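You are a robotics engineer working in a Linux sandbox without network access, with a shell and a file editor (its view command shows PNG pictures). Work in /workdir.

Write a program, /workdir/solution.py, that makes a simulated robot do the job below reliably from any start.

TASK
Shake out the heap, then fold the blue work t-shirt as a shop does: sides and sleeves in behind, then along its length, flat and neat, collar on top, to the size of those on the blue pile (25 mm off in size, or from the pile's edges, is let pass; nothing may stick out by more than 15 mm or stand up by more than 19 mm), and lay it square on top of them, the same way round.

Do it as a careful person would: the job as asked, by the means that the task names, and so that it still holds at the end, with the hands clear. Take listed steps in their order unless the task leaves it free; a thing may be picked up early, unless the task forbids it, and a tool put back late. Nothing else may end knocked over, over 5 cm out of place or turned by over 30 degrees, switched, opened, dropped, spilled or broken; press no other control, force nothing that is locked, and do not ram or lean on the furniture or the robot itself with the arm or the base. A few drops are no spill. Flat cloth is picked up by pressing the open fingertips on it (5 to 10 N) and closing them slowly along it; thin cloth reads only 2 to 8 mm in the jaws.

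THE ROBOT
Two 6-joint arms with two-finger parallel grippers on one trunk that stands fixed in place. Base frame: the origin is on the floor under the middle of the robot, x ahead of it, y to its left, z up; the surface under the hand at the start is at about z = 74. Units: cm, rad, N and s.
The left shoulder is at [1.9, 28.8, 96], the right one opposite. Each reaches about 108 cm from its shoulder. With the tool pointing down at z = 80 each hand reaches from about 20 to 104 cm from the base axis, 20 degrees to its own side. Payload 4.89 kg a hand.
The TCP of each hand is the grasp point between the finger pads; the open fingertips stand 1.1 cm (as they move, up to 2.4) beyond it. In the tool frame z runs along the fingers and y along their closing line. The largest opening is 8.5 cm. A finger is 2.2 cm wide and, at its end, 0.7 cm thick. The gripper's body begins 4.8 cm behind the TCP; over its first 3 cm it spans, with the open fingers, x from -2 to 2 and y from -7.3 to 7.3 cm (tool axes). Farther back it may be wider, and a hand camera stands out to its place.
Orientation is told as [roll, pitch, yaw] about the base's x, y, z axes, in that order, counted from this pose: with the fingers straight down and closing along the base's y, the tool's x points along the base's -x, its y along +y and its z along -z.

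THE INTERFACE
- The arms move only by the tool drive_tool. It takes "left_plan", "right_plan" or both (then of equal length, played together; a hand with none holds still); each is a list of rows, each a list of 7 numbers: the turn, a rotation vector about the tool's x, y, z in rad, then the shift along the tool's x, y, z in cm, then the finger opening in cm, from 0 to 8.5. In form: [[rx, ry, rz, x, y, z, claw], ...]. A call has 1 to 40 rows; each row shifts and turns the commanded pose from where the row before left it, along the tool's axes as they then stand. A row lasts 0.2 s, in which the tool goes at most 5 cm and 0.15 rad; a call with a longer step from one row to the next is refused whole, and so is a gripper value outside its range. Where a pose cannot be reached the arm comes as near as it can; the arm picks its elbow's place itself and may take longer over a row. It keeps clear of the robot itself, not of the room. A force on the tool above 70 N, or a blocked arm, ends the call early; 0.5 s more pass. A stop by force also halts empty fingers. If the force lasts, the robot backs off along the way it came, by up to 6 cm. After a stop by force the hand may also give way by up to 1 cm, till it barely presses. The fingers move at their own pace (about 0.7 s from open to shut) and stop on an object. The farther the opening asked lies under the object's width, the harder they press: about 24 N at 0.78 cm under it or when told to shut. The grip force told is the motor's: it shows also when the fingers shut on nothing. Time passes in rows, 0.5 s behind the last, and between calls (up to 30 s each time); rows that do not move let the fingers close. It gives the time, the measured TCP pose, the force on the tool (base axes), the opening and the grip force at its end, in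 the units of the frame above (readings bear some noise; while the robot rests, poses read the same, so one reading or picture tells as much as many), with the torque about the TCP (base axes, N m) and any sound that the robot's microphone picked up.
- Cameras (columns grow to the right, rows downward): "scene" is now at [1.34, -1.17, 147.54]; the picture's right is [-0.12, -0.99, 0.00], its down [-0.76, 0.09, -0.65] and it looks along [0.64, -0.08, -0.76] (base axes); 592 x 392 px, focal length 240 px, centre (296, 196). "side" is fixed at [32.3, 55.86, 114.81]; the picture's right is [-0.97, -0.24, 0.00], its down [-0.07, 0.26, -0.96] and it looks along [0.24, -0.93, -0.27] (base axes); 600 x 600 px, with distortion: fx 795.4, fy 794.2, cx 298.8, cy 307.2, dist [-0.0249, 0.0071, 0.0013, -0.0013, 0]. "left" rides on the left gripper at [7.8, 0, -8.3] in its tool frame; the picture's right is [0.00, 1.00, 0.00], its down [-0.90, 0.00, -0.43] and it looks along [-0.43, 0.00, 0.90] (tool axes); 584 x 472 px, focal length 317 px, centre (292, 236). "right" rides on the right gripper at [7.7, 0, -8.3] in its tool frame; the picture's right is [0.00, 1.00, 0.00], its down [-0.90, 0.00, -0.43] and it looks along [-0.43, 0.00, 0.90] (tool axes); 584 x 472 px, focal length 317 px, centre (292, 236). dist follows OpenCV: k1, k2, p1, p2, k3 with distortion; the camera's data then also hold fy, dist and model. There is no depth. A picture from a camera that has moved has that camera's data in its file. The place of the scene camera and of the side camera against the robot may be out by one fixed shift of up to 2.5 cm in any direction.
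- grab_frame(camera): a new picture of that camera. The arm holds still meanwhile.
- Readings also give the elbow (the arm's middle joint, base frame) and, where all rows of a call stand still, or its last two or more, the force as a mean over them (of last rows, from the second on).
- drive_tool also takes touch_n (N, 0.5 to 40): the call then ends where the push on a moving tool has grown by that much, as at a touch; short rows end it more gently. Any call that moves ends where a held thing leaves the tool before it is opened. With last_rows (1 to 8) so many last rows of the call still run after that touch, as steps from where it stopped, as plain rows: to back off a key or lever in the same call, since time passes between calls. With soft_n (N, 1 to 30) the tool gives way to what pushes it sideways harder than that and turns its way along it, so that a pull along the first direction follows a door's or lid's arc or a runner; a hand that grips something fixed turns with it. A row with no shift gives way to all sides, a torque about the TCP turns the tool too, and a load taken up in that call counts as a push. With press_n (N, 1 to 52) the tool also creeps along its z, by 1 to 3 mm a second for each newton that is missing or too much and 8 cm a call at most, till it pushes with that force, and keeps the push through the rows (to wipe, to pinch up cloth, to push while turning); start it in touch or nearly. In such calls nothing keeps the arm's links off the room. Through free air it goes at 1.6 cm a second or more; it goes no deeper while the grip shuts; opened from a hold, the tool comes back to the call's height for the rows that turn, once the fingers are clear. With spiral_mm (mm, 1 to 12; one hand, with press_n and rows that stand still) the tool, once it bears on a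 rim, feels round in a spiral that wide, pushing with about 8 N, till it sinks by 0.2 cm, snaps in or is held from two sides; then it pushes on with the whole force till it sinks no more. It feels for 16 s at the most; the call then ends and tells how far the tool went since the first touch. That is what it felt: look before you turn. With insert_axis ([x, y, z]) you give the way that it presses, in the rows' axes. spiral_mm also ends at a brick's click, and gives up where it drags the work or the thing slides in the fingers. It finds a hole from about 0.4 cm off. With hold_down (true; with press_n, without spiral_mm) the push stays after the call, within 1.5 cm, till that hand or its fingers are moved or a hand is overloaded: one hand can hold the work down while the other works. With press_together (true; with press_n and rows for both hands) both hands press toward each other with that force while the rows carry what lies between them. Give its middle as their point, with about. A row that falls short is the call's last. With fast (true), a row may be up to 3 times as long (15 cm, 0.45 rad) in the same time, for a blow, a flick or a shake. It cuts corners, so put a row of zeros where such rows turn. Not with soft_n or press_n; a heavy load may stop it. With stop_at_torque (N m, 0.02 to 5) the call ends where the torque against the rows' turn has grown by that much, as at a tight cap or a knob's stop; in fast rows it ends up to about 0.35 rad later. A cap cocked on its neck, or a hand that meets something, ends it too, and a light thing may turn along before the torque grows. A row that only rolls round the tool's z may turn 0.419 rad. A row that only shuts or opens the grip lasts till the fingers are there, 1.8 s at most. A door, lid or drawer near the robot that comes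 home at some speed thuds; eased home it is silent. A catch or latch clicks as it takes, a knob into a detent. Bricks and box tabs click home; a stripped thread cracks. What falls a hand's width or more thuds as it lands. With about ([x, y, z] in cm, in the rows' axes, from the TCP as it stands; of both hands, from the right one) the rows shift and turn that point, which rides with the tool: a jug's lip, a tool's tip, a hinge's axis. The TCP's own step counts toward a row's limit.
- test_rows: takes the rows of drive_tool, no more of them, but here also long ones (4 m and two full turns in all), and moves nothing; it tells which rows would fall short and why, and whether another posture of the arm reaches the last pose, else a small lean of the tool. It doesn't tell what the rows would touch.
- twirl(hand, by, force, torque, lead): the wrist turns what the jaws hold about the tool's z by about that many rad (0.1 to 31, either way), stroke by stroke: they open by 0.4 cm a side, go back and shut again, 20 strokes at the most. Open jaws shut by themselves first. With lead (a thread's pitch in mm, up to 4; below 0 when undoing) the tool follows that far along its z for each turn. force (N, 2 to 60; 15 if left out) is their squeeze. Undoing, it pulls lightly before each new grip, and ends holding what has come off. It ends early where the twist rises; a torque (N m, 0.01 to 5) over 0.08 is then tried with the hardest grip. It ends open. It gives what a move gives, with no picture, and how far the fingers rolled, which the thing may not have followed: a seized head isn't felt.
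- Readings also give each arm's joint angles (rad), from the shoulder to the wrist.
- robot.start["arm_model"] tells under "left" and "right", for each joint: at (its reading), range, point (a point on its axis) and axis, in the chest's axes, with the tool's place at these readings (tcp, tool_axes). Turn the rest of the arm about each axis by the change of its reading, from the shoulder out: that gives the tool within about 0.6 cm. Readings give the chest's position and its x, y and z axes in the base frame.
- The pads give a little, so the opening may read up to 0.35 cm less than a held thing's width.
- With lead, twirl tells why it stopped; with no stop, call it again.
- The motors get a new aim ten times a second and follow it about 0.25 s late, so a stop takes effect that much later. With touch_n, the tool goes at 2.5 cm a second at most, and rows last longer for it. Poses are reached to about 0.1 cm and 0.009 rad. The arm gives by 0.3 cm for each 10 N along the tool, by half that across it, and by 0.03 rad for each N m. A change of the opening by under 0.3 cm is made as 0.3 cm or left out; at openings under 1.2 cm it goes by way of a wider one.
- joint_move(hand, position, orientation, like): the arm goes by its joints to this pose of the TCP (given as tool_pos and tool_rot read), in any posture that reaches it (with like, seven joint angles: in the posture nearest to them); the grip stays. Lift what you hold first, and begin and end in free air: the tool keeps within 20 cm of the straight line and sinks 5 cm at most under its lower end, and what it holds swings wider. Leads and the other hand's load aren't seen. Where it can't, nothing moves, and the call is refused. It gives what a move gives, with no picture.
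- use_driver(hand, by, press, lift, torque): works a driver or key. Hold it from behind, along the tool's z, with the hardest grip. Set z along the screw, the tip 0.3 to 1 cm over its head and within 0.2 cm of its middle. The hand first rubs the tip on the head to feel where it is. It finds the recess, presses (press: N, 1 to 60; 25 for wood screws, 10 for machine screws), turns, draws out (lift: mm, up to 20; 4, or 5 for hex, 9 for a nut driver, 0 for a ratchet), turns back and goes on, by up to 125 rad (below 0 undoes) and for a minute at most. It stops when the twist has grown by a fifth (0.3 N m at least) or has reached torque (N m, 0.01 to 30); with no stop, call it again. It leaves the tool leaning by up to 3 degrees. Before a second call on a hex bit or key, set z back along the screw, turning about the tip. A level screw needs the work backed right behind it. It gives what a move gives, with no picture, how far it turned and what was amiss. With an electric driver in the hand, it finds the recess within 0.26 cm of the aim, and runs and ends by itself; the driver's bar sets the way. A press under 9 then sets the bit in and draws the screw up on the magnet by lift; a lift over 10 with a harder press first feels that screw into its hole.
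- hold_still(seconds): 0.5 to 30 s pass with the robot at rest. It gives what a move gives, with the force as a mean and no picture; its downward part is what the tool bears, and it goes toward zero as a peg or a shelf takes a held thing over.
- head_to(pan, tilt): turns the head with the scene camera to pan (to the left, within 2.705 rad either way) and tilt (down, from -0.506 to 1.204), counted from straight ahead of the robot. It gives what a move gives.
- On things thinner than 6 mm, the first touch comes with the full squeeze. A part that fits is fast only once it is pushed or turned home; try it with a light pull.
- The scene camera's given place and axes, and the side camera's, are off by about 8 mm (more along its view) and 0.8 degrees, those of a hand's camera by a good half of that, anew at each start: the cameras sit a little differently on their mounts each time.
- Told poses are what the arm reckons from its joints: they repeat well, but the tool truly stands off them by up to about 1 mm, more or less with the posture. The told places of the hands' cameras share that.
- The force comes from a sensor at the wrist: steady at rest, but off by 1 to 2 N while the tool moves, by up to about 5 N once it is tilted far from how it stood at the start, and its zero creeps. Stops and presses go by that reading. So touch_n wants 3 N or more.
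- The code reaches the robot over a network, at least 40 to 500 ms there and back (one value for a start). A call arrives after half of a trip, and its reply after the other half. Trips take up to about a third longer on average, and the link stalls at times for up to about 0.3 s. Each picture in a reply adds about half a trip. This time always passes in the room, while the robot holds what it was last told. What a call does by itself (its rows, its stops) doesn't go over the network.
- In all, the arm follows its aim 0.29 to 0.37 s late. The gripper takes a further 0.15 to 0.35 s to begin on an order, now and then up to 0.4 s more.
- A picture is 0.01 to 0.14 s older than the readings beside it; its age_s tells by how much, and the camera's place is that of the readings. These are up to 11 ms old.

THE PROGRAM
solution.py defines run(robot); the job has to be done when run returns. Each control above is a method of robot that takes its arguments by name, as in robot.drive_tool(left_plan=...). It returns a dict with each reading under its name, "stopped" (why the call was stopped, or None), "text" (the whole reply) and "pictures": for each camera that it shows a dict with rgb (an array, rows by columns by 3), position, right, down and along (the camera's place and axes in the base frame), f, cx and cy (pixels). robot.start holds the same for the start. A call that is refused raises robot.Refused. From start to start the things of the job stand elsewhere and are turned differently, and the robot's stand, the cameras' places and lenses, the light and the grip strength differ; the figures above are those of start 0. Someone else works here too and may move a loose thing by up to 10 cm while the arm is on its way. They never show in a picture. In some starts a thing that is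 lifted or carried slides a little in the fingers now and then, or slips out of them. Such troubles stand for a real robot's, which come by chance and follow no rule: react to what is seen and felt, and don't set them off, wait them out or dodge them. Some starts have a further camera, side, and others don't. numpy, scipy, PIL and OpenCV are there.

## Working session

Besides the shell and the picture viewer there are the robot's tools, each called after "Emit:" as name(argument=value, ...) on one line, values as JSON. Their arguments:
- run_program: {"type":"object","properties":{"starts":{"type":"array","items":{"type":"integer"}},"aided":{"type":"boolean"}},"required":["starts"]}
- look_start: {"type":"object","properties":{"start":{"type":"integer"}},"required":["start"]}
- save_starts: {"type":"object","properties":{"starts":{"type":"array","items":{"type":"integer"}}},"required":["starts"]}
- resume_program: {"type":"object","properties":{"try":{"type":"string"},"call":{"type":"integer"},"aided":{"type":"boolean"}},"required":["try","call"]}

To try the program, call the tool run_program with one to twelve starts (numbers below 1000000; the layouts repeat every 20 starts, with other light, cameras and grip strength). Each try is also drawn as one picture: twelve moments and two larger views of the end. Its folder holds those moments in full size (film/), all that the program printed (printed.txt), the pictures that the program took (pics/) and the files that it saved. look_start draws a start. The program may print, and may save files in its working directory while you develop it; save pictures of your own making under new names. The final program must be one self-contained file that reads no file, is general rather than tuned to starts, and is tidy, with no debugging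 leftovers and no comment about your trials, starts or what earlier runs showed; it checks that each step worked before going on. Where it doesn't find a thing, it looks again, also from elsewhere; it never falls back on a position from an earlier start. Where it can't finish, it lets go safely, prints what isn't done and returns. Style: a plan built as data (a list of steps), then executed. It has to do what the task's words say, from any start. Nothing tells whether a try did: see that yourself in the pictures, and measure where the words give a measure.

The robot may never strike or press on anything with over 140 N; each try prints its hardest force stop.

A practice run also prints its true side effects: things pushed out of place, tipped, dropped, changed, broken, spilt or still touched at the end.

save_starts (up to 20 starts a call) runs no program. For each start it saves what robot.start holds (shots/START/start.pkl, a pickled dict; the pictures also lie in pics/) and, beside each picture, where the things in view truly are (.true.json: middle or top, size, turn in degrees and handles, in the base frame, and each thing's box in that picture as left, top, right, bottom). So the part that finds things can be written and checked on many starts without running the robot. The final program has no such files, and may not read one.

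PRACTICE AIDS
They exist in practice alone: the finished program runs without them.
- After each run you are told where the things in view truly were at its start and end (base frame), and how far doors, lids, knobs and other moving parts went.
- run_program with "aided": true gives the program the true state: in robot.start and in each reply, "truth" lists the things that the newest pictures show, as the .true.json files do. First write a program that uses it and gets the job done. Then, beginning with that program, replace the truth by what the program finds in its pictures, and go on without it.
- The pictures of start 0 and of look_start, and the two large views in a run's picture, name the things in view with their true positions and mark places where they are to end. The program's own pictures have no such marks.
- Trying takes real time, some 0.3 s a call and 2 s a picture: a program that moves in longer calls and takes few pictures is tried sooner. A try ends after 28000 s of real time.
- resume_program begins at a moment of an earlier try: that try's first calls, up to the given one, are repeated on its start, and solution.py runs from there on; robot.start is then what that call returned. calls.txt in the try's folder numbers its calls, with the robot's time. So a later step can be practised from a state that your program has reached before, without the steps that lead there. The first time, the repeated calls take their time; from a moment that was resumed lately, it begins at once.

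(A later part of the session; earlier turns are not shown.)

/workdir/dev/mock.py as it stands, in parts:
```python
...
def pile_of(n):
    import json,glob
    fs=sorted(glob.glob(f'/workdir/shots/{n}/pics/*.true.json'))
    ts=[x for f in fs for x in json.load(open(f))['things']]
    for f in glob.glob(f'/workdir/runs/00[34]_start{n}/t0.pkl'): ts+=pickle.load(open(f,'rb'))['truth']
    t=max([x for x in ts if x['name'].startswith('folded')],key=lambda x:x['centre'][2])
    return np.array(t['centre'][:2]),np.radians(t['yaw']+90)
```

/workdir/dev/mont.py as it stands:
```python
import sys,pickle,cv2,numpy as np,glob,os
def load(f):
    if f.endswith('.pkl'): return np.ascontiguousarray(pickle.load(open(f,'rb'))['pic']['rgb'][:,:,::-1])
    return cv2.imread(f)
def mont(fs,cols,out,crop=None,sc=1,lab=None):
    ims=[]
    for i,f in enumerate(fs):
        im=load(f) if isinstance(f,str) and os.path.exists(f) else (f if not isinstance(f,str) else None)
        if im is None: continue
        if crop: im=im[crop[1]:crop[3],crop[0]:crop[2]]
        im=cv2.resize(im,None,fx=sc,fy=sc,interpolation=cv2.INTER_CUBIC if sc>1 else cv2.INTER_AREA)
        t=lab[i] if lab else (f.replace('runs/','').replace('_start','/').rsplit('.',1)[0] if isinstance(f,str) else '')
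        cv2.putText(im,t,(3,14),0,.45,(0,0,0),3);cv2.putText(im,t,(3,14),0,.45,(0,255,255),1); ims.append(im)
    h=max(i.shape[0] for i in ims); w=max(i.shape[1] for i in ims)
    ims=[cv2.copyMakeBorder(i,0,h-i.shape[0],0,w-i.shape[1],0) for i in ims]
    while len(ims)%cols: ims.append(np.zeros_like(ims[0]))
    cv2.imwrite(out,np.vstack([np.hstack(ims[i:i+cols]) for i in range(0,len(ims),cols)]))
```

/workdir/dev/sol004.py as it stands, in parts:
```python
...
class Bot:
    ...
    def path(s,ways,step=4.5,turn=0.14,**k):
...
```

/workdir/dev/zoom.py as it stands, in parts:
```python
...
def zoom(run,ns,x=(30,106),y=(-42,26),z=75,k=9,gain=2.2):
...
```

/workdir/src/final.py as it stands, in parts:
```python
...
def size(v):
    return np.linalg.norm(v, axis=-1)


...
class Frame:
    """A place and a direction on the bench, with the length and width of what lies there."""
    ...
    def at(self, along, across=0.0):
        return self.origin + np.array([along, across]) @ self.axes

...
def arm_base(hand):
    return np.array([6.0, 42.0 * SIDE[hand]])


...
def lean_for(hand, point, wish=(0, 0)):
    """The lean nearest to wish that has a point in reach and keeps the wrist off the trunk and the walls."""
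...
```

View /workdir/tmp/a.png

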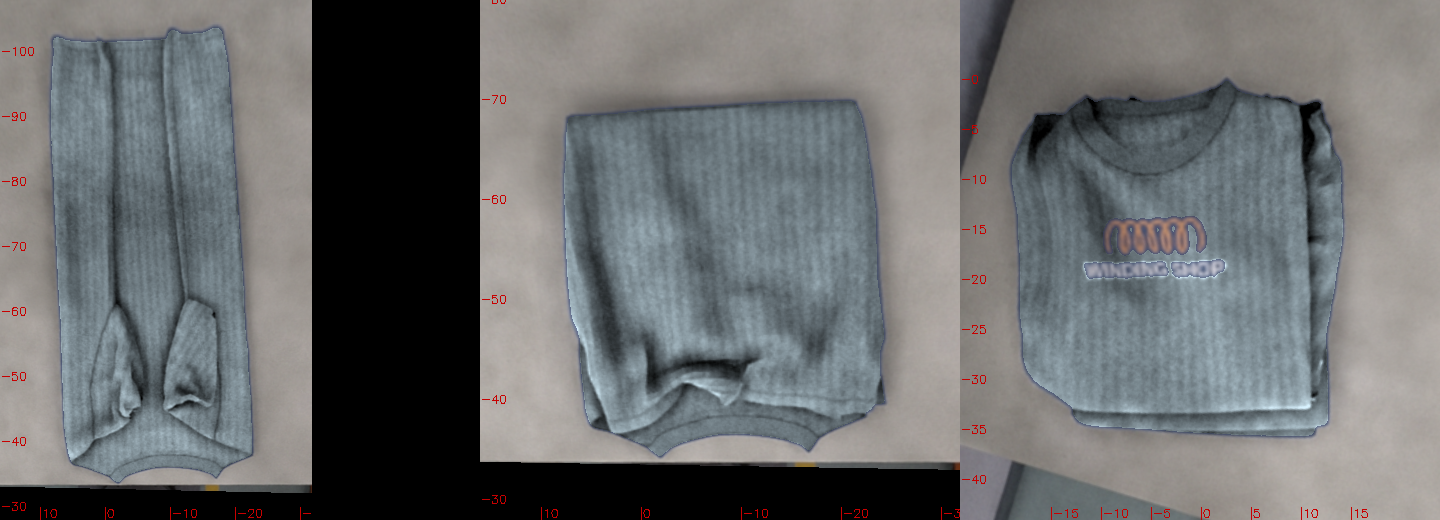

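```bash
cd /workdir; grep -H -A0 "VARIANT" runs/014_start*/log.txt | cut -c1-250; grep -n "^TUNE" -A3 tmp/c_job_014.py; python - <<'E'
import sys,glob,re; sys.path.insert(0,'dev')
from zoom import *
from mont import *
ims=[];lab=[]
for f in sorted(glob.glob('runs/014_start*/v*_fold_length.pkl')):
    r=f.split('/')[1]; n=int(f.split('/')[2][1:4]); ims.append(zoom(r,(n-2,n),x=(28,82),y=(-36,14),z=76,k=8)); lab.append(r+' '+str(n))
mont(ims,3,'tmp/a.png',lab=lab)
E
```

```text
runs/014_start0/log.txt:VARIANT {'inset': 5.0, 't_along': 7.4}
--
runs/014_start1/log.txt:VARIANT {'inset': 5.0, 't_along': 6.4}
--
runs/014_start10/log.txt:VARIANT {'inset': 3.0, 'yaw0': 0, 'yaw1': 3.14, 'lean1': (0, 0.55), 'end_z': 2.0, 'stroke': (0, 2), 't_along': 7.0, 't_inset': 3.2, 't_open': 5}
--
runs/014_start11/log.txt:VARIANT {'inset': 4.4, 'bite': 1.1, 'yaw0': 0, 'yaw1': 0, 'lean1': (0.5, 0), 'end_z': 1.6, 'stroke': (3, 0), 't_along': 7.4}
--
runs/014_start2/log.txt:VARIANT {'inset': 5.0, 't_along': 7.0, 't_inset': 3.2, 't_open': 5}
--
runs/014_start3/log.txt:VARIANT {'inset': 3.0, 'yaw0': 0, 'yaw1': 3.14, 'lean1': (0, 0.55), 'end_z': 2.0, 'stroke': (0, 2), 't_along': 6.4}
--
runs/014_start4/log.txt:VARIANT {'inset': 4.4, 'bite': 1.1, 'yaw0': 0, 'yaw1': 0, 'lean1': (0.5, 0), 'end_z': 1.6, 'stroke': (3, 0), 't_along': 6.4}
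--
runs/014_start5/log.txt:VARIANT {'inset': 5.8, 't_along': 6.4}
--
runs/014_start6/log.txt:VARIANT {'inset': 3.0, 'yaw0': 0, 'yaw1': 3.14, 'lean1': (0, 0.55), 'end_z': 2.0, 'stroke': (0, 2), 't_along': 7.4}
--
runs/014_start7/log.txt:VARIANT {'inset': 4.4, 'bite': 1.1, 'yaw0': 0, 'yaw1': 0, 'lean1': (0.5, 0), 'end_z': 1.6, 'stroke': (3, 0), 't_along': 7.0, 't_inset': 3.2, 't_open': 5}
--
runs/014_start8/log.txt:VARIANT {'inset': 4.2, 't_along': 7.4}
--
runs/014_start9/log.txt:VARIANT {'inset': 5.8, 't_along': 7.0, 't_inset': 3.2, 't_open': 5}
4:TUNE = dict(loop=1.7, taper=0.6, cuff=3, sleeve_z=3.0, hem_z=1.8, taut=0.5, arc=0.8, inset=5, bite=1.6, yaw0=1.2, yaw1=1.57, lean1=(0.45, 0.3), end_z=1.7, high=0.85, stroke=(3, 0), fold=1.5, t_along=6.2, t_inset=2.0, t_open=6)
5-THICK = 0.6                                     # jaws wider than this hold more than one corner
6-
7-
```

View /workdir/tmp/a.png

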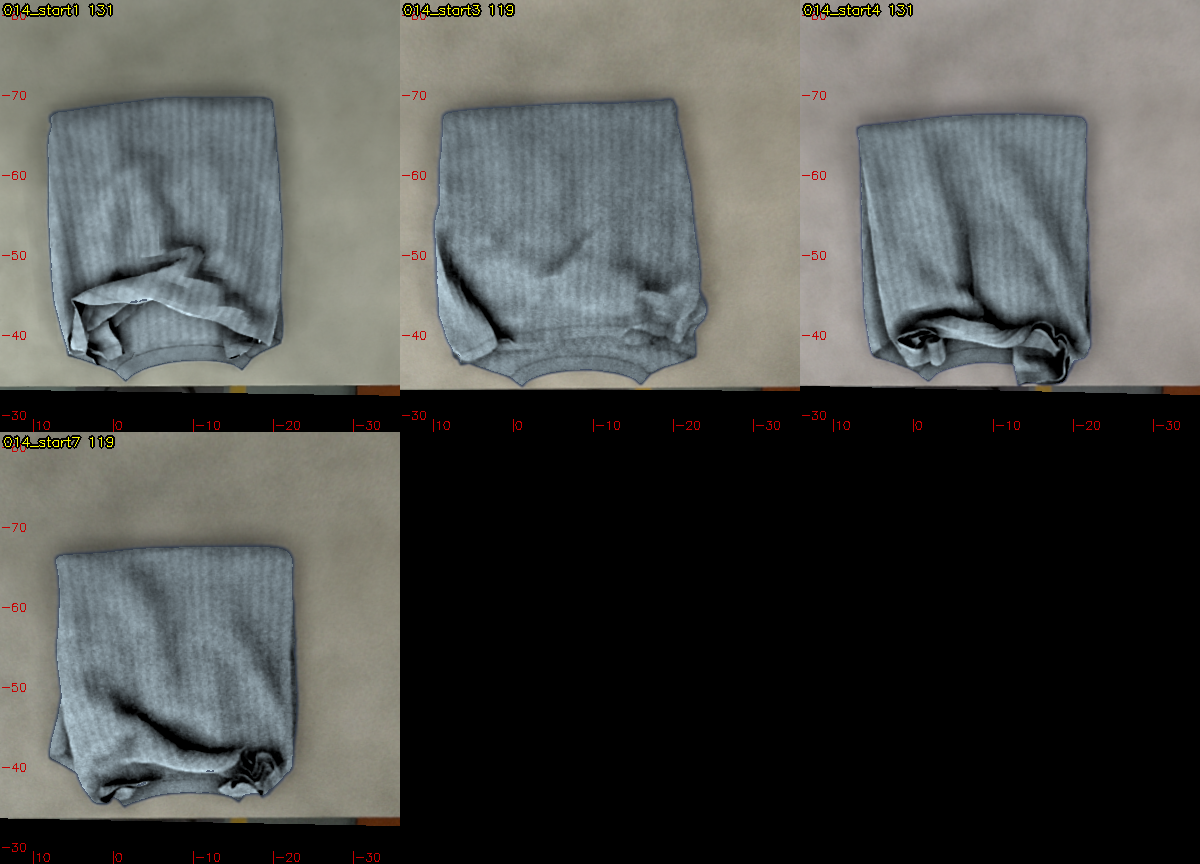

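```bash
cd /workdir; cat dev/cloth.py dev/sim.py
```

```text
"""My own rough cloth model, for trying fold paths quickly."""
import numpy as np,cv2,scipy.sparse as sp
from scipy.spatial import Delaunay,cKDTree
HALF=np.array([(2.4,0),(2,4),(0,7.9),(6.8,21),(15.3,35),(28.4,28.8),(28,23.8),(68.5,23.8)]); OUT=np.vstack([HALF,HALF[:0:-1]*[1,-1]])
def dot(a,b): return np.einsum('ij,ij->i',a,b)
def cross(a,b): return np.stack([a[:,1]*b[:,2]-a[:,2]*b[:,1],a[:,2]*b[:,0]-a[:,0]*b[:,2],a[:,0]*b[:,1]-a[:,1]*b[:,0]],1)
def mesh(h):
    B=np.vstack([np.linspace(a,b,max(int(round(np.linalg.norm(b-a)/h)),1),endpoint=False) for a,b in zip(OUT,np.roll(OUT,-1,0))])
    hy=23.8/round(23.8/h); hx=40.5/round(40.5/h); G=np.array([(68.5-i*hx,j*hy) for i in range(60) for j in range(-30,31)])
    ins=lambda P:np.array([cv2.pointPolygonTest(OUT.astype('f'),(float(x),float(y)),True) for x,y in P])
    P=np.vstack([B,G[ins(G)>.55*h]]); T=Delaunay(P+np.random.default_rng(0).normal(0,1e-3,P.shape)).simplices
    T=T[ins(P[T].mean(1))>.1]; a,b=P[T[:,1]]-P[T[:,0]],P[T[:,2]]-P[T[:,0]]; A=(a[:,0]*b[:,1]-a[:,1]*b[:,0])/2
    T[A<0]=T[A<0][:,::-1]; return P,T[np.abs(A)>.1]
class Cloth:
    def __init__(s,h=2.2,c=2.4,thick=.5,mu=.6,mus=.5,comp=.03,drag=2.5,dt=.001,hinge=0,dead=0):
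        s.__dict__.update(locals()); s.P,s.T=P,T=mesh(h); n=s.n=len(P); s.h=h
        a,b=P[T[:,1]]-P[T[:,0]],P[T[:,2]]-P[T[:,0]]; A=(a[:,0]*b[:,1]-a[:,1]*b[:,0])/2
        s.m=np.maximum(np.bincount(T.ravel(),np.repeat(A/3,3),n),.6*h*h)[:,None]; E={}
        for t,tri in enumerate(T):
            for k in range(3): E.setdefault(tuple(sorted((tri[k],tri[(k+1)%3]))),[]).append((tri[(k+2)%3],t))
        s.E=e=np.array(list(E)); s.D=sp.csr_matrix((np.tile([-1.,1],len(e)),e.ravel(),np.arange(len(e)+1)*2),(len(e),n)); s.Dt=s.D.T.tocsr(); s.L=np.linalg.norm(s.D@P,axis=1)
        s.rim=np.array([k for k,v in E.items() if len(v)==1])
        cot=lambda u,v:u@v/abs(u[0]*v[1]-u[1]*v[0]); I=[];V=[]
        for (i,j),v in E.items():
            if len(v)<2: continue
            (k,t),(l,u)=v; c1,c2,c3,c4=cot(P[j]-P[i],P[k]-P[i]),cot(P[j]-P[i],P[l]-P[i]),cot(P[i]-P[j],P[k]-P[j]),cot(P[i]-P[j],P[l]-P[j])
            I.append([i,j,k,l]); V.append(np.array([c3+c4,c1+c2,-c1-c3,-c2-c4])/np.sqrt(A[t]+A[u]))
        K=sp.csr_matrix((np.ravel(V),np.ravel(I),np.arange(len(I)+1)*4),(len(I),n)); s.Q=(K.T@K).tocsr()
        y=P[:,0]**2/2; z=P[:,1]**2/2; kb=981*c**3*A.sum()/((y@s.Q@y+z@s.Q@z)/2); s.Q*=kb
        s.H=H=np.array(I); s.kh=kb*np.linalg.norm(P[H[:,1]]-P[H[:,0]],axis=1)**2/np.array([A[v[0][1]]+A[v[1][1]] for v in E.values() if len(v)==2]); s.th=np.zeros(len(H))
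        s.Ht=sp.csr_matrix((np.ones(H.size),(H.T.ravel(),np.arange(H.size))),(n,H.size)); s.cnt=0; s.plastic=np.zeros(len(H)); s.yld=9
        s.k=.22*h*h/dt**2; s.x=np.c_[P,np.full(n,74+thick/2)]; s.v=np.zeros((n,3)); s.held={}; s.keys=np.zeros(0,int); s.sg=np.zeros(0); s.ts=np.zeros((0,3))
        s.S=sp.vstack([sp.eye(n),abs(s.D)[s.L>.9*h]/2]).tocsr()[:n]; s.far=np.linalg.norm(P[:,None]-P[T].mean(1)[None],axis=2)>1.25*h; s.pile=None
        del s.s
    def ground(s,x):
        z=np.where((x[:,0]>33)&(x[:,0]<109)&(x[:,1]>-54),74.,-50.)
        if s.pile is not None: z=np.where(s.pile[0].covers(x[:,:2])&(x[:,2]>s.pile[1]-.8),s.pile[1],z)
        return z+s.thick/2
    def contacts(s,F):
        X=np.vstack([s.x,F]); n=s.n; tri=s.x[s.T]; m=cKDTree(X).sparse_distance_matrix(cKDTree(tri.mean(1)),.8*s.h+.6,output_type='ndarray'); p,t=m['i'],m['j']
        ok=(p>=n)|s.far[np.minimum(p,n-1),t]; p,t=p[ok],t[ok]
        a,b=tri[:,1]-tri[:,0],tri[:,2]-tri[:,0]; N=cross(a,b); nn=dot(N,N)[:,None]+1e-9; U,W=cross(b,N)/nn,cross(N,a)/nn; N/=np.sqrt(nn)
        r=X[p]-tri[t,0]; u,w,d=dot(r,U[t]),dot(r,W[t]),dot(r,N[t]); B=np.c_[1-u-w,u,w]
        ok=(B.min(1)>-.1)&(np.abs(d)<s.thick+.5); p,t,B,d=p[ok],t[ok],B[ok],d[ok]
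        key=p*10000+t; o=np.argsort(key); key,p,t,B,d=key[o],p[o],t[o],B[o],d[o]; sg=np.where(d>0,1.,-1.); ts=np.zeros((len(p),3))
        if len(s.keys):
            j=np.minimum(np.searchsorted(s.keys,key),len(s.keys)-1); old=s.keys[j]==key; ts[old]=s.ts[j[old]]; keep=old&(np.abs(d)<.6*s.thick); sg[keep]=s.sg[j[keep]]
        s.keys,s.sg,s.ts=key,sg,ts; s.N=N[t]*sg[:,None]
        s.J=sp.csr_matrix((np.c_[np.ones(len(p)),-B].ravel(),np.c_[p,s.T[t]].ravel(),np.arange(len(p)+1)*4),(len(p),len(X))); s.Jt=s.J.T.tocsr()[:n]
        cnt=abs(s.J).T@(d*sg<s.thick+.15); s.kc=.25*s.h**2/s.dt**2/np.maximum(np.maximum(cnt[p],cnt[s.T[t]].max(1)),3)
    def step(s,n,pins=(),F0=np.zeros((0,3)),F1=np.zeros((0,3)),ties=()):
        """n substeps; pins: (vertices, where they are to be at the end); F0, F1: finger spheres at the start and end."""
        dt=s.dt; s.contacts(F0); FV=(F1-F0)/(n*dt); g=s.ground(s.x); pv=[(i,(X-s.x[i])/(n*dt)) for i,X in pins]
        for k in range(n):
            x,v=s.x,s.v; d=s.D@x; l=np.sqrt(dot(d,d))+1e-9; e=l-s.L; kk=np.where(e>0,s.k,s.k*s.comp)
            f=-(s.Dt@(d*((kk*e+s.k*dt*.12*dot(s.D@v,d)/l)/l)[:,None]))-s.Q@(x+v*.003)
            if len(s.keys):
                gap=s.thick-dot(s.J@np.vstack([x,F0+FV*k*dt]),s.N); rv=s.J@np.vstack([v,FV]); vn=dot(rv,s.N); fn=np.maximum(s.kc*(np.minimum(gap,.15)-vn*dt*1.5),0)*(gap>0)
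                vt=rv-vn[:,None]*s.N; s.ts+=vt*dt; lim=s.mus*fn/s.kc; s.ts*=np.minimum(1,lim/(np.sqrt(dot(s.ts,s.ts))+1e-12))[:,None]
                ft=s.ts+vt*dt; ft*=(s.kc*np.minimum(1,lim/(np.sqrt(dot(ft,ft))+1e-12)))[:,None]; f+=s.Jt@(fn[:,None]*s.N-ft)
            if s.hinge: f+=s.bend(x)
            for W,Wt,X0,X1,kt in ties:
                ft=kt*(X0+(X1-X0)*k/n-W@x+((X1-X0)/(n*dt)-W@v)*dt*1.2); f+=Wt@ft
            v=v*(1-s.drag*dt)+f*dt/s.m; v[:,2]-=981*dt
            j=np.maximum(np.minimum((g-x[:,2])/dt,5)-v[:,2],0); side=(x[:,2]<73.3)&(g>0); j[side]=0; v[:,2]+=j; v[side,0]=np.minimum(v[side,0],-5)
            v[:,:2]*=np.maximum(0,1-s.mu*j/(np.hypot(v[:,0],v[:,1])+1e-9))[:,None]
            for i,u in pv: v[i]=u
            s.v=v; s.x=x+v*dt
    def bend(s,x):
        """what a torque linear in the angle adds to the quadratic model"""
        s.cnt+=1
        if s.cnt%2==0 and not s.dead: return s.fb
        a,b,c,d=(x[i] for i in s.H.T); e=b-a; n1,n2=cross(e,c-a),cross(d-a,e); L=np.sqrt(dot(e,e)); q1,q2=np.maximum(dot(n1,n1),4),np.maximum(dot(n2,n2),4)
        th=np.arctan2(dot(cross(n1,n2),e)/L,dot(n1,n2)); th=s.th+(th-s.th+np.pi)%(2*np.pi)-np.pi; th=np.where(np.abs(th)>3.6,(th+np.pi)%(2*np.pi)-np.pi,th); s.th=th
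        s.plastic=np.clip(s.plastic,th-s.dead,th+s.dead); tq=s.kh*(s.hinge*(th-np.sin(th))+3*(th-s.plastic)); u1,u2=n1*(tq*L/q1)[:,None],n2*(tq*L/q2)[:,None]; t1,t2=(dot(c-a,e)/L**2)[:,None],(dot(d-a,e)/L**2)[:,None]
        s.fb=s.Ht@np.vstack([-(1-t1)*u1-(1-t2)*u2,-t1*u1-t2*u2,u1,u2]); return s.fb
    def place(s,origin,angle):
        c,si=np.cos(angle),np.sin(angle); s.x[:,:2]=s.P@np.array([[c,si],[-si,c]])+origin
def render(cl,x=(28,108),y=(-50,32),k=5,view=None,X=None):
    X=cl.x if X is None else X
    if view is not None: X=view(X)
    U=np.c_[(y[1]-X[:,1])*k,(x[1]-X[:,0])*k]; H,W=int((x[1]-x[0])*k),int((y[1]-y[0])*k); Z=np.full((H,W),-1e3); ID=np.full((H,W),-1); S=np.zeros((H,W))
    N=cross(X[cl.T[:,1]]-X[cl.T[:,0]],X[cl.T[:,2]]-X[cl.T[:,0]]); N/=np.linalg.norm(N,axis=1)[:,None]+1e-9
    for t,tri in enumerate(cl.T):
        u=U[tri]; lo=np.maximum(np.floor(u.min(0)).astype(int),0); hi=np.minimum(np.ceil(u.max(0)).astype(int)+1,(W,H)); a,b=u[1]-u[0],u[2]-u[0]; D=a[0]*b[1]-a[1]*b[0]
        if (hi<=lo).any() or abs(D)<1e-3: continue
        px,py=np.arange(lo[0],hi[0])[None]-u[0,0],np.arange(lo[1],hi[1])[:,None]-u[0,1]; p=(px*b[1]-py*b[0])/D; q=(py*a[0]-px*a[1])/D
        z=X[tri[0],2]*(1-p-q)+X[tri[1],2]*p+X[tri[2],2]*q; sl=np.s_[lo[1]:hi[1],lo[0]:hi[0]]; m=(p>=-.01)&(q>=-.01)&(p+q<=1.01)&(z>Z[sl]); Z[sl][m]=z[m]; ID[sl][m]=t
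    n=N[ID]; up=n[...,2]>0; n=n*np.where(up,1,-1)[...,None]; sh=np.clip(n@[.35,.35,.87],.15,1)[...,None]
    im=np.where((ID>=0)[...,None],sh*np.where(up[...,None],[230,190,150],[150,200,235]),[110,115,115]).astype('u1')
    Zc=np.maximum(Z,X[:,2].min()); im[np.maximum(np.abs(Zc-np.roll(Zc,1,0)),np.abs(Zc-np.roll(Zc,1,1)))>.42]//=2
    return np.ascontiguousarray(im),Z
"""The kinematic mock with my cloth model under it."""
import os; os.environ['OMP_NUM_THREADS']=os.environ['OPENBLAS_NUM_THREADS']='1'
import sys; sys.path.insert(0,'/workdir/dev')
import mock,inspect,copy
from mock import KMock,ARM,Rot,caps,segd,camera,pile_of,R2,pickle,R0
import cloth; from cloth import *
from mont import mont
class Box:
    def __init__(s,c,a): s.c,s.a=c,a
    def covers(s,P): return (np.abs((P-s.c)@R2(s.a))<[18.3,14]).all(1)
def draw(cl,p,bg,flip):
    X=cl.x-p['position']; z=X@p['along']; U=np.c_[p['cx']+p['f']*(X@p['right'])/np.maximum(z,1),p['cy']+p['f']*(X@p['down'])/np.maximum(z,1)]; H,W=bg.shape[:2]
    Z=np.zeros((H,W)); ID=np.full((H,W),-1); UV=np.zeros((H,W,2)); N=cross(X[cl.T[:,1]]-X[cl.T[:,0]],X[cl.T[:,2]]-X[cl.T[:,0]]); N/=np.linalg.norm(N,axis=1)[:,None]+1e-9
    for t,tri in enumerate(cl.T):
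        if z[tri].min()<2: continue
        u=U[tri]; lo=np.maximum(np.floor(u.min(0)).astype(int),0); hi=np.minimum(np.ceil(u.max(0)).astype(int)+1,(W,H)); a,b=u[1]-u[0],u[2]-u[0]; D=a[0]*b[1]-a[1]*b[0]
        if (hi<=lo).any() or abs(D)<1e-3: continue
        px,py=np.arange(lo[0],hi[0])[None]-u[0,0],np.arange(lo[1],hi[1])[:,None]-u[0,1]; q=(px*b[1]-py*b[0])/D; r=(py*a[0]-px*a[1])/D; B=np.dstack([1-q-r,q,r])
        w=B@(1/z[tri]); sl=np.s_[lo[1]:hi[1],lo[0]:hi[0]]; m=(B.min(2)>-.03)&(w>Z[sl]); Z[sl][m]=w[m]; ID[sl][m]=t; UV[sl][m]=B[m]@cl.P[tri]
    face=dot(N,X[cl.T[:,0]])<0; sh=.55+.45*np.abs(N@[.25,.25,.93]); col=np.array([62,90,130.])*(sh[ID]*(1+.04*np.sin(UV[...,1]*2*np.pi/1.24)))[...,None]
    col[(face[ID]==flip)&(np.abs(UV[...,0]-16)<1.8)&(np.abs(UV[...,1])<6)]=(220,140,90)
    ID[(ID>=0)&(Z<1e-3)]=-1
    return np.where((ID>=0)[...,None],col,bg).astype('u1')
class Sim(KMock):
    def __init__(s,n,flip=False,**kw):
        KMock.__init__(s,n,None); s.cl=Cloth(**{**dict(hinge=1,c=2),**kw}); c,a=pile_of(n); s.cl.pile=(Box(c,a),77.8); s.tex=mock.texture([],(c,a)); s.flip=flip
        s.pose={h:ARM[h].fk(s.q[h])[:2] for h in ARM}; s.aim={h:[s.pose[h]]*30 for h in ARM}; s.jaw=dict(s.w); s.tie={}; s.film=[]; s.quiet=0; s.F={h:np.zeros(3) for h in ARM}; s.gap=9; s.clock=0; s.layers={}; s.verbose=1
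    def rep(s,**k):
        o=KMock.rep(s,**k)
        for h in ARM: o[h+'_grip_width']=s.w[h] or (.33*s.layers[h] if h in s.tie else 0.); o[h+'_wrist_force']=s.F[h].tolist()
        return o
    def grab_frame(s,camera):
        p=mock.camera(s,camera); a=mock.render(p,s.tex,74)['rgb']; b=mock.render(p,s.tex,77.3)['rgb']; isp=lambda i:(i[...,1]<140.5)&(np.abs(i[...,2].astype(int)-i[...,0])>30)
        a[isp(a)]=(150,146,130); a[isp(b)]=b[isp(b)]; return s.rep(pictures={camera:{**p,'rgb':draw(s.cl,p,a,s.flip)}})
    def fingers(s):
        F=[]
        for h in ARM:
            x,Q=s.pose[h]; tip=2.4-1.3*(s.jaw[h]/8.5)**2; L=np.array([(a,b*(s.jaw[h]/2+.35),tip-.4-c) for a in(-.7,.7) for b in(-1,1) for c in(0,.9,1.8,3)])
            F.append(x+L@Q.T+(0 if h not in s.tie and s.jaw[h]>1.5 and not s.pressing else [0,0,500]))
        return np.vstack(F)
    pressing=False
    def touch(s,_): return False
    def tick(s):
        cl=s.cl; F0=s.fingers(); old=dict(s.pose)
        for h in ARM:
            A=s.aim[h]=s.aim[h][-30:]; u,_,v=np.linalg.svd(np.mean([a[1] for a in A],0)); s.pose[h]=(np.mean([a[0] for a in A],0),u@v); s.jaw[h]+=np.clip(s.w[h]-s.jaw[h],-.1,.1)
            if h in s.tie and s.jaw[h]>1.0 and s.w[h]>0: del s.tie[h]; s.F[h]=np.zeros(3)
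        F1=s.fingers(); F0=np.where(np.abs(F1-F0)>50,F1,F0); ties=[]; s.clock+=1
        for h,t in s.tie.items():
            L0=t['L']+(t['L0']-t['L'])*t['u']; t['u']=max(t['u']-.012,0); L1=t['L']+(t['L0']-t['L'])*t['u']; X1=s.pose[h][0]+L1@s.pose[h][1].T
            ties.append((t['W'],t['Wt'],old[h][0]+L0@old[h][1].T,X1,t['k'])); s.F[h]=-(t['k']*(X1-t['W']@cl.x)).sum(0)/2.4e6
        if not ties and s.quiet>25 and cKDTree(cl.x).query(F1,distance_upper_bound=2)[0].min()>2: return
        cl.step(8,F0=F0,F1=F1,ties=ties); s.quiet=s.quiet+1 if np.percentile(np.abs(cl.v).max(1),99)<1.5 and not ties else 0
        if s.clock%25==0: s.film.append((s.n+1,cl.x.astype('f'),{h:s.pose[h] for h in ARM}))
    def under(s,X):
        tri=s.cl.x[s.cl.T]; a,b,r=tri[:,1,:2]-tri[:,0,:2],tri[:,2,:2]-tri[:,0,:2],X[:2]-tri[:,0,:2]; D=a[:,0]*b[:,1]-a[:,1]*b[:,0]+1e-9
        p,q=(r[:,0]*b[:,1]-r[:,1]*b[:,0])/D,(r[:,1]*a[:,0]-r[:,0]*a[:,1])/D; B=np.c_[1-p-q,p,q]; t=np.where(B.min(1)>=0)[0]; return t,B[t]
    def grip(s,h,opening):
        x,Q=s.pose[h]; tip=x+Q[:,2]*2.2; ey=Q[:,1]*[1,1,0]; ey/=np.linalg.norm(ey); ex=np.cross(ey,[0,0,-1]); rows=[]; L=[]; n=0
        for a in(-.8,.8):
            for b,to,up in((-.38,-.25,0),(0,0,.3*opening),(.38,.25,0)):
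                t,B=s.under(tip+ex*a+ey*b*opening); n=max(n,len(t)); z=dot(B,s.cl.x[s.cl.T[t],2])
                for r,k in enumerate(np.argsort(z)): w=np.zeros(s.cl.n); w[s.cl.T[t[k]]]=B[k]; rows.append(w); L.append(tip+ex*a+ey*to*(1+r*1.5)+[0,0,up+.45*r+.15])
        if not rows: return
        W=sp.csr_matrix(np.array(rows)); s.layers[h]=n; s.tie[h]=dict(W=W,Wt=W.T.tocsr(),L=(np.array(L)-x)@Q,L0=(W@s.cl.x-x)@Q,u=1.,k=1.6e6/max(np.linalg.eigvalsh((W@W.T).toarray()).max(),1))
        if s.verbose: print('   grip',h,'layers',n,np.unique((W@s.cl.P/3).round()*3,axis=0).astype(int).tolist())
    def scoop(s,h):
        x,Q=s.pose[h]; tip=x+Q[:,2]*2.2; up=Q[:,1]*np.sign(Q[2,1]); n=up*[1,1,0]; n/=np.linalg.norm(n); ex=np.cross(n,[0,0,1]); fx=Q[:,0]*np.sign(Q[:,0]@ex); rows=[]; L=[]; N=0
        for a in(-.8,.8):
            for b in(0,1.3):
                t,B=s.under(tip+ex*a-n*b); N=max(N,len(t)); z=dot(B,s.cl.x[s.cl.T[t],2])
                for r,k in enumerate(np.argsort(z)): w=np.zeros(s.cl.n); w[s.cl.T[t[k]]]=B[k]; rows.append(w); L.append(tip+fx*a-Q[:,2]*b+up*.45*(r-len(t)/2+.5))
        if not rows: return
        W=sp.csr_matrix(np.array(rows)); s.layers[h]=N; s.tie[h]=dict(W=W,Wt=W.T.tocsr(),L=(np.array(L)-x)@Q,L0=(W@s.cl.x-x)@Q,u=1.,k=1.6e6/max(np.linalg.eigvalsh((W@W.T).toarray()).max(),1))
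        if s.verbose: print('   scoop',h,'layers',N,np.unique((W@s.cl.P/3).round()*3,axis=0).astype(int).tolist())
    def hold_still(s,seconds):
        s.play({},int(seconds/.008)); s.t+=seconds; return s.rep()
    def play(s,goal,n,stop=None):
        st={h:s.aim[h][-1] for h in ARM}; rv={h:Rot.from_matrix(st[h][1].T@goal[h][1]).as_rotvec() for h in goal}
        for k in range(1,n+1):
            for h in ARM: s.aim[h].append((st[h][0]+(goal[h][0]-st[h][0])*k/n,st[h][1]@Rot.from_rotvec(rv[h]*k/n).as_matrix()) if h in goal else st[h])
            s.tick()
            if stop and stop(): return True
    def drive_tool(s,fast=False,**k):
        pl={h:k[h+'_plan'] for h in ARM if h+'_plan' in k}; N=len(list(pl.values())[0]); cur={h:ARM[h].fk(s.q[h])[:2] for h in pl}; w0=dict(s.w); s.pressing='press_n' in k
        if s.pressing and all(abs(cur[h][1][2,1])>.25 for h in pl):
            for h in pl:
                x,Q=cur[h]; cur[h]=(x+Q@np.sum(pl[h],0)[3:6],Q); s.q[h]=ARM[h].ik(*cur[h],s.q[h])[0]
            s.play(cur,60)
            for h in pl:
                if pl[h][-1][6]==0: s.w[h]=0; s.scoop(h)
            s.play({},110); s.t+=4; s.pressing=False; return s.rep()
        if s.pressing:
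            for h in pl:
                x,Q=cur[h]; tip=x+Q[:,2]*2.3; d=(tip[2]-s.cl.ground(tip[None])[0])/-Q[2,2]; cur[h]=(x+Q[:,2]*min(d,.3)-[0,0,max(d-.3,0)*-Q[2,2]],Q); s.q[h]=ARM[h].ik(*cur[h],s.q[h])[0]
            s.play(cur,40)
            for h in pl:
                if pl[h][-1][6]==0: s.w[h]=0; s.grip(h,w0[h])
            s.play({},110); s.t+=5; s.pressing=False; return s.rep()
        f0=dict(s.F); q0=dict(s.q); hit=False
        def touched():
            return any(np.linalg.norm(s.F[h][:2])>.95 or s.pose[h][0][2]-2.4<s.cl.ground(s.pose[h][0][None]+[0,0,9])[0]-.25 for h in pl)
        for i in range(N):
            for h in pl: r=np.array(pl[h][i]); x,Q=cur[h]; cur[h]=(x+Q@r[3:6],Q@Rot.from_rotvec(r[:3]).as_matrix()); s.w[h]=r[6]
            still=all(not np.any(np.abs(pl[h][i][:6])>1e-4) for h in pl) and any(abs(s.w[h]-s.jaw[h])>1 for h in pl)
            if s.play(cur,50 if 'touch_n' in k else 80 if still else 25,touched if 'touch_n' in k else None): hit=True; break
        w=dict(s.w); s.n-=1; KMock.drive_tool(s,fast,**{a:(v[:i+1] if a.endswith('plan') else v) for a,v in k.items()}); s.w=w
        if hit:
            for h in pl: s.q[h]=ARM[h].ik(*s.pose[h],s.q[h])[0]; s.aim[h]=[s.pose[h]]*30
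        s.play({},80); return s.rep(stopped='touch' if hit else None)
    def heap(s,seed):
        r=np.random.default_rng(seed); cl=s.cl; cl.place([36,-10],0); i=np.array([r.integers(cl.n)]); a=cl.x[i].copy(); b=np.array([[59,-6,145.]])
        for k in range(200): cl.step(8,[(i,a+(b-a)*k/200)])
        for k in range(330): cl.step(8,[(i,b+[4*np.sin(k/25+seed),4*np.cos(k/33),-k/5])])
        for k in range(100): cl.step(8)
def shot(s,k=5,x=(28,110),y=(-54,66),X=None):
    im,Z=render(s.cl,x,y,k,X=X); b=s.cl.pile[0]; C=np.array([(-18.3,-14),(18.3,-14),(18.3,14),(-18.3,14)])@R2(b.a).T+b.c
    cv2.polylines(im,[np.c_[(y[1]-C[:,1])*k,(x[1]-C[:,0])*k].astype('i4')],True,(0,200,0),1); cv2.putText(im,f'top {Z.max():.1f} med {np.median(Z[Z>0]):.1f}',(5,im.shape[0]-6),0,.45,(255,255,255),1); return im
```

```bash
cd /workdir; grep -n "def pile_of" -A8 dev/mock.py; python - <<'E'
import sys; sys.path.insert(0,'dev'); sys.path.insert(0,'src')
from mock import pile_of
from final import *
for n in range(20):
    c,a=pile_of(n); F=Frame(np.array(c),a)
    out=[]
    for al,ac in ((-17.5,11),(-17.5,7),(-17.5,0),(9,-12.5),(14,-12.5)):
        p=F.at(al,ac); l=lean_for('right',[*p,82]); out.append(f'{size(p-arm_base("right")):.0f}/{size(l):.2f}')
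    g=F.at(9,12.5)
    print(n,np.round(c,1),round(np.degrees(a)),out,'G1',g.round(0),'near-right',F.at(-18.6,-14.3).round(0))
E
```

```text
22:def pile_of(n):
23-    import json,glob
24-    fs=sorted(glob.glob(f'/workdir/shots/{n}/pics/*.true.json'))
25-    ts=[x for f in fs for x in json.load(open(f))['things']]
26-    for f in glob.glob(f'/workdir/runs/00[34]_start{n}/t0.pkl'): ts+=pickle.load(open(f,'rb'))['truth']
27-    t=max([x for x in ts if x['name'].startswith('folded')],key=lambda x:x['centre'][2])
28-    return np.array(t['centre'][:2]),np.radians(t['yaw']+90)
0 [55.9 43.6] -3 ['103/0.72', '99/0.48', '92/0.15', '93/0.18', '96/0.33'] G1 [66. 56.] near-right [37. 30.]
1 [59.3 45.2] 9 ['101/0.60', '98/0.39', '92/0.12', '100/0.51', '103/0.78'] G1 [66. 59.] near-right [43. 28.]
2 [59.3 40.5] -1 ['100/0.54', '97/0.36', '90/0.06', '93/0.21', '97/0.36'] G1 [69. 53.] near-right [40. 27.]
3 [59.7 42.6] -18 ['108/1.05', '104/0.90', '97/0.39', '91/0.12', '93/0.18'] G1 [72. 52.] near-right [38. 35.]
4 [60.1 44.4] 16 ['98/0.42', '95/0.27', '90/0.06', '101/0.60', '106/1.05'] G1 [65. 59.] near-right [46. 26.]
5 [55.9 41.7] 7 ['98/0.39', '94/0.24', '88/0.00', '94/0.24', '98/0.42'] G1 [63. 55.] near-right [39. 25.]
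6 [58.5 43.1] -5 ['104/0.84', '100/0.54', '93/0.21', '94/0.21', '97/0.36'] G1 [69. 55.] near-right [39. 30.]
7 [55.9 40.7] 5 ['97/0.39', '94/0.21', '87/0.00', '93/0.18', '97/0.33'] G1 [64. 54.] near-right [39. 25.]
8 [57.  40.7] 5 ['98/0.39', '94/0.24', '88/0.00', '94/0.21', '97/0.39'] G1 [65. 54.] near-right [40. 25.]
9 [59.5 42. ] 11 ['98/0.39', '94/0.24', '88/0.00', '98/0.42', '102/0.66'] G1 [66. 56.] near-right [44. 24.]
10 [59.9 41.9] 14 ['97/0.36', '93/0.21', '88/0.00', '99/0.45', '103/0.75'] G1 [66. 56.] near-right [45. 24.]
11 [58.3 42.4] -5 ['103/0.75', '99/0.48', '93/0.18', '93/0.18', '96/0.33'] G1 [68. 54.] near-right [39. 30.]
12 [58.3 43.2] -2 ['103/0.75', '99/0.48', '93/0.18', '95/0.24', '98/0.39'] G1 [68. 55.] near-right [39. 30.]
13 [58.1 44.8] 8 ['101/0.57', '97/0.39', '91/0.12', '98/0.42', '102/0.66'] G1 [65. 58.] near-right [42. 28.]
14 [57.1 41.7] 6 ['98/0.42', '95/0.27', '89/0.00', '95/0.27', '98/0.45'] G1 [65. 55.] near-right [40. 26.]
15 [58. 42.] 7 ['99/0.45', '95/0.27', '89/0.03', '96/0.30', '100/0.51'] G1 [65. 56.] near-right [41. 26.]
16 [60.2 44.1] 12 ['100/0.48', '96/0.33', '90/0.09', '100/0.54', '104/0.87'] G1 [66. 58.] near-right [45. 26.]
17 [57.4 42.8] 2 ['101/0.57', '97/0.36', '91/0.09', '95/0.27', '98/0.42'] G1 [66. 56.] near-right [39. 28.]
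18 [59.3 43.8] 8 ['100/0.54', '97/0.36', '91/0.09', '98/0.42', '102/0.66'] G1 [66. 57.] near-right [43. 27.]
19 [60.7 44.8] -18 ['111/1.05', '107/1.05', '100/0.51', '93/0.21', '95/0.30'] G1 [73. 54.] near-right [39. 37.]
```

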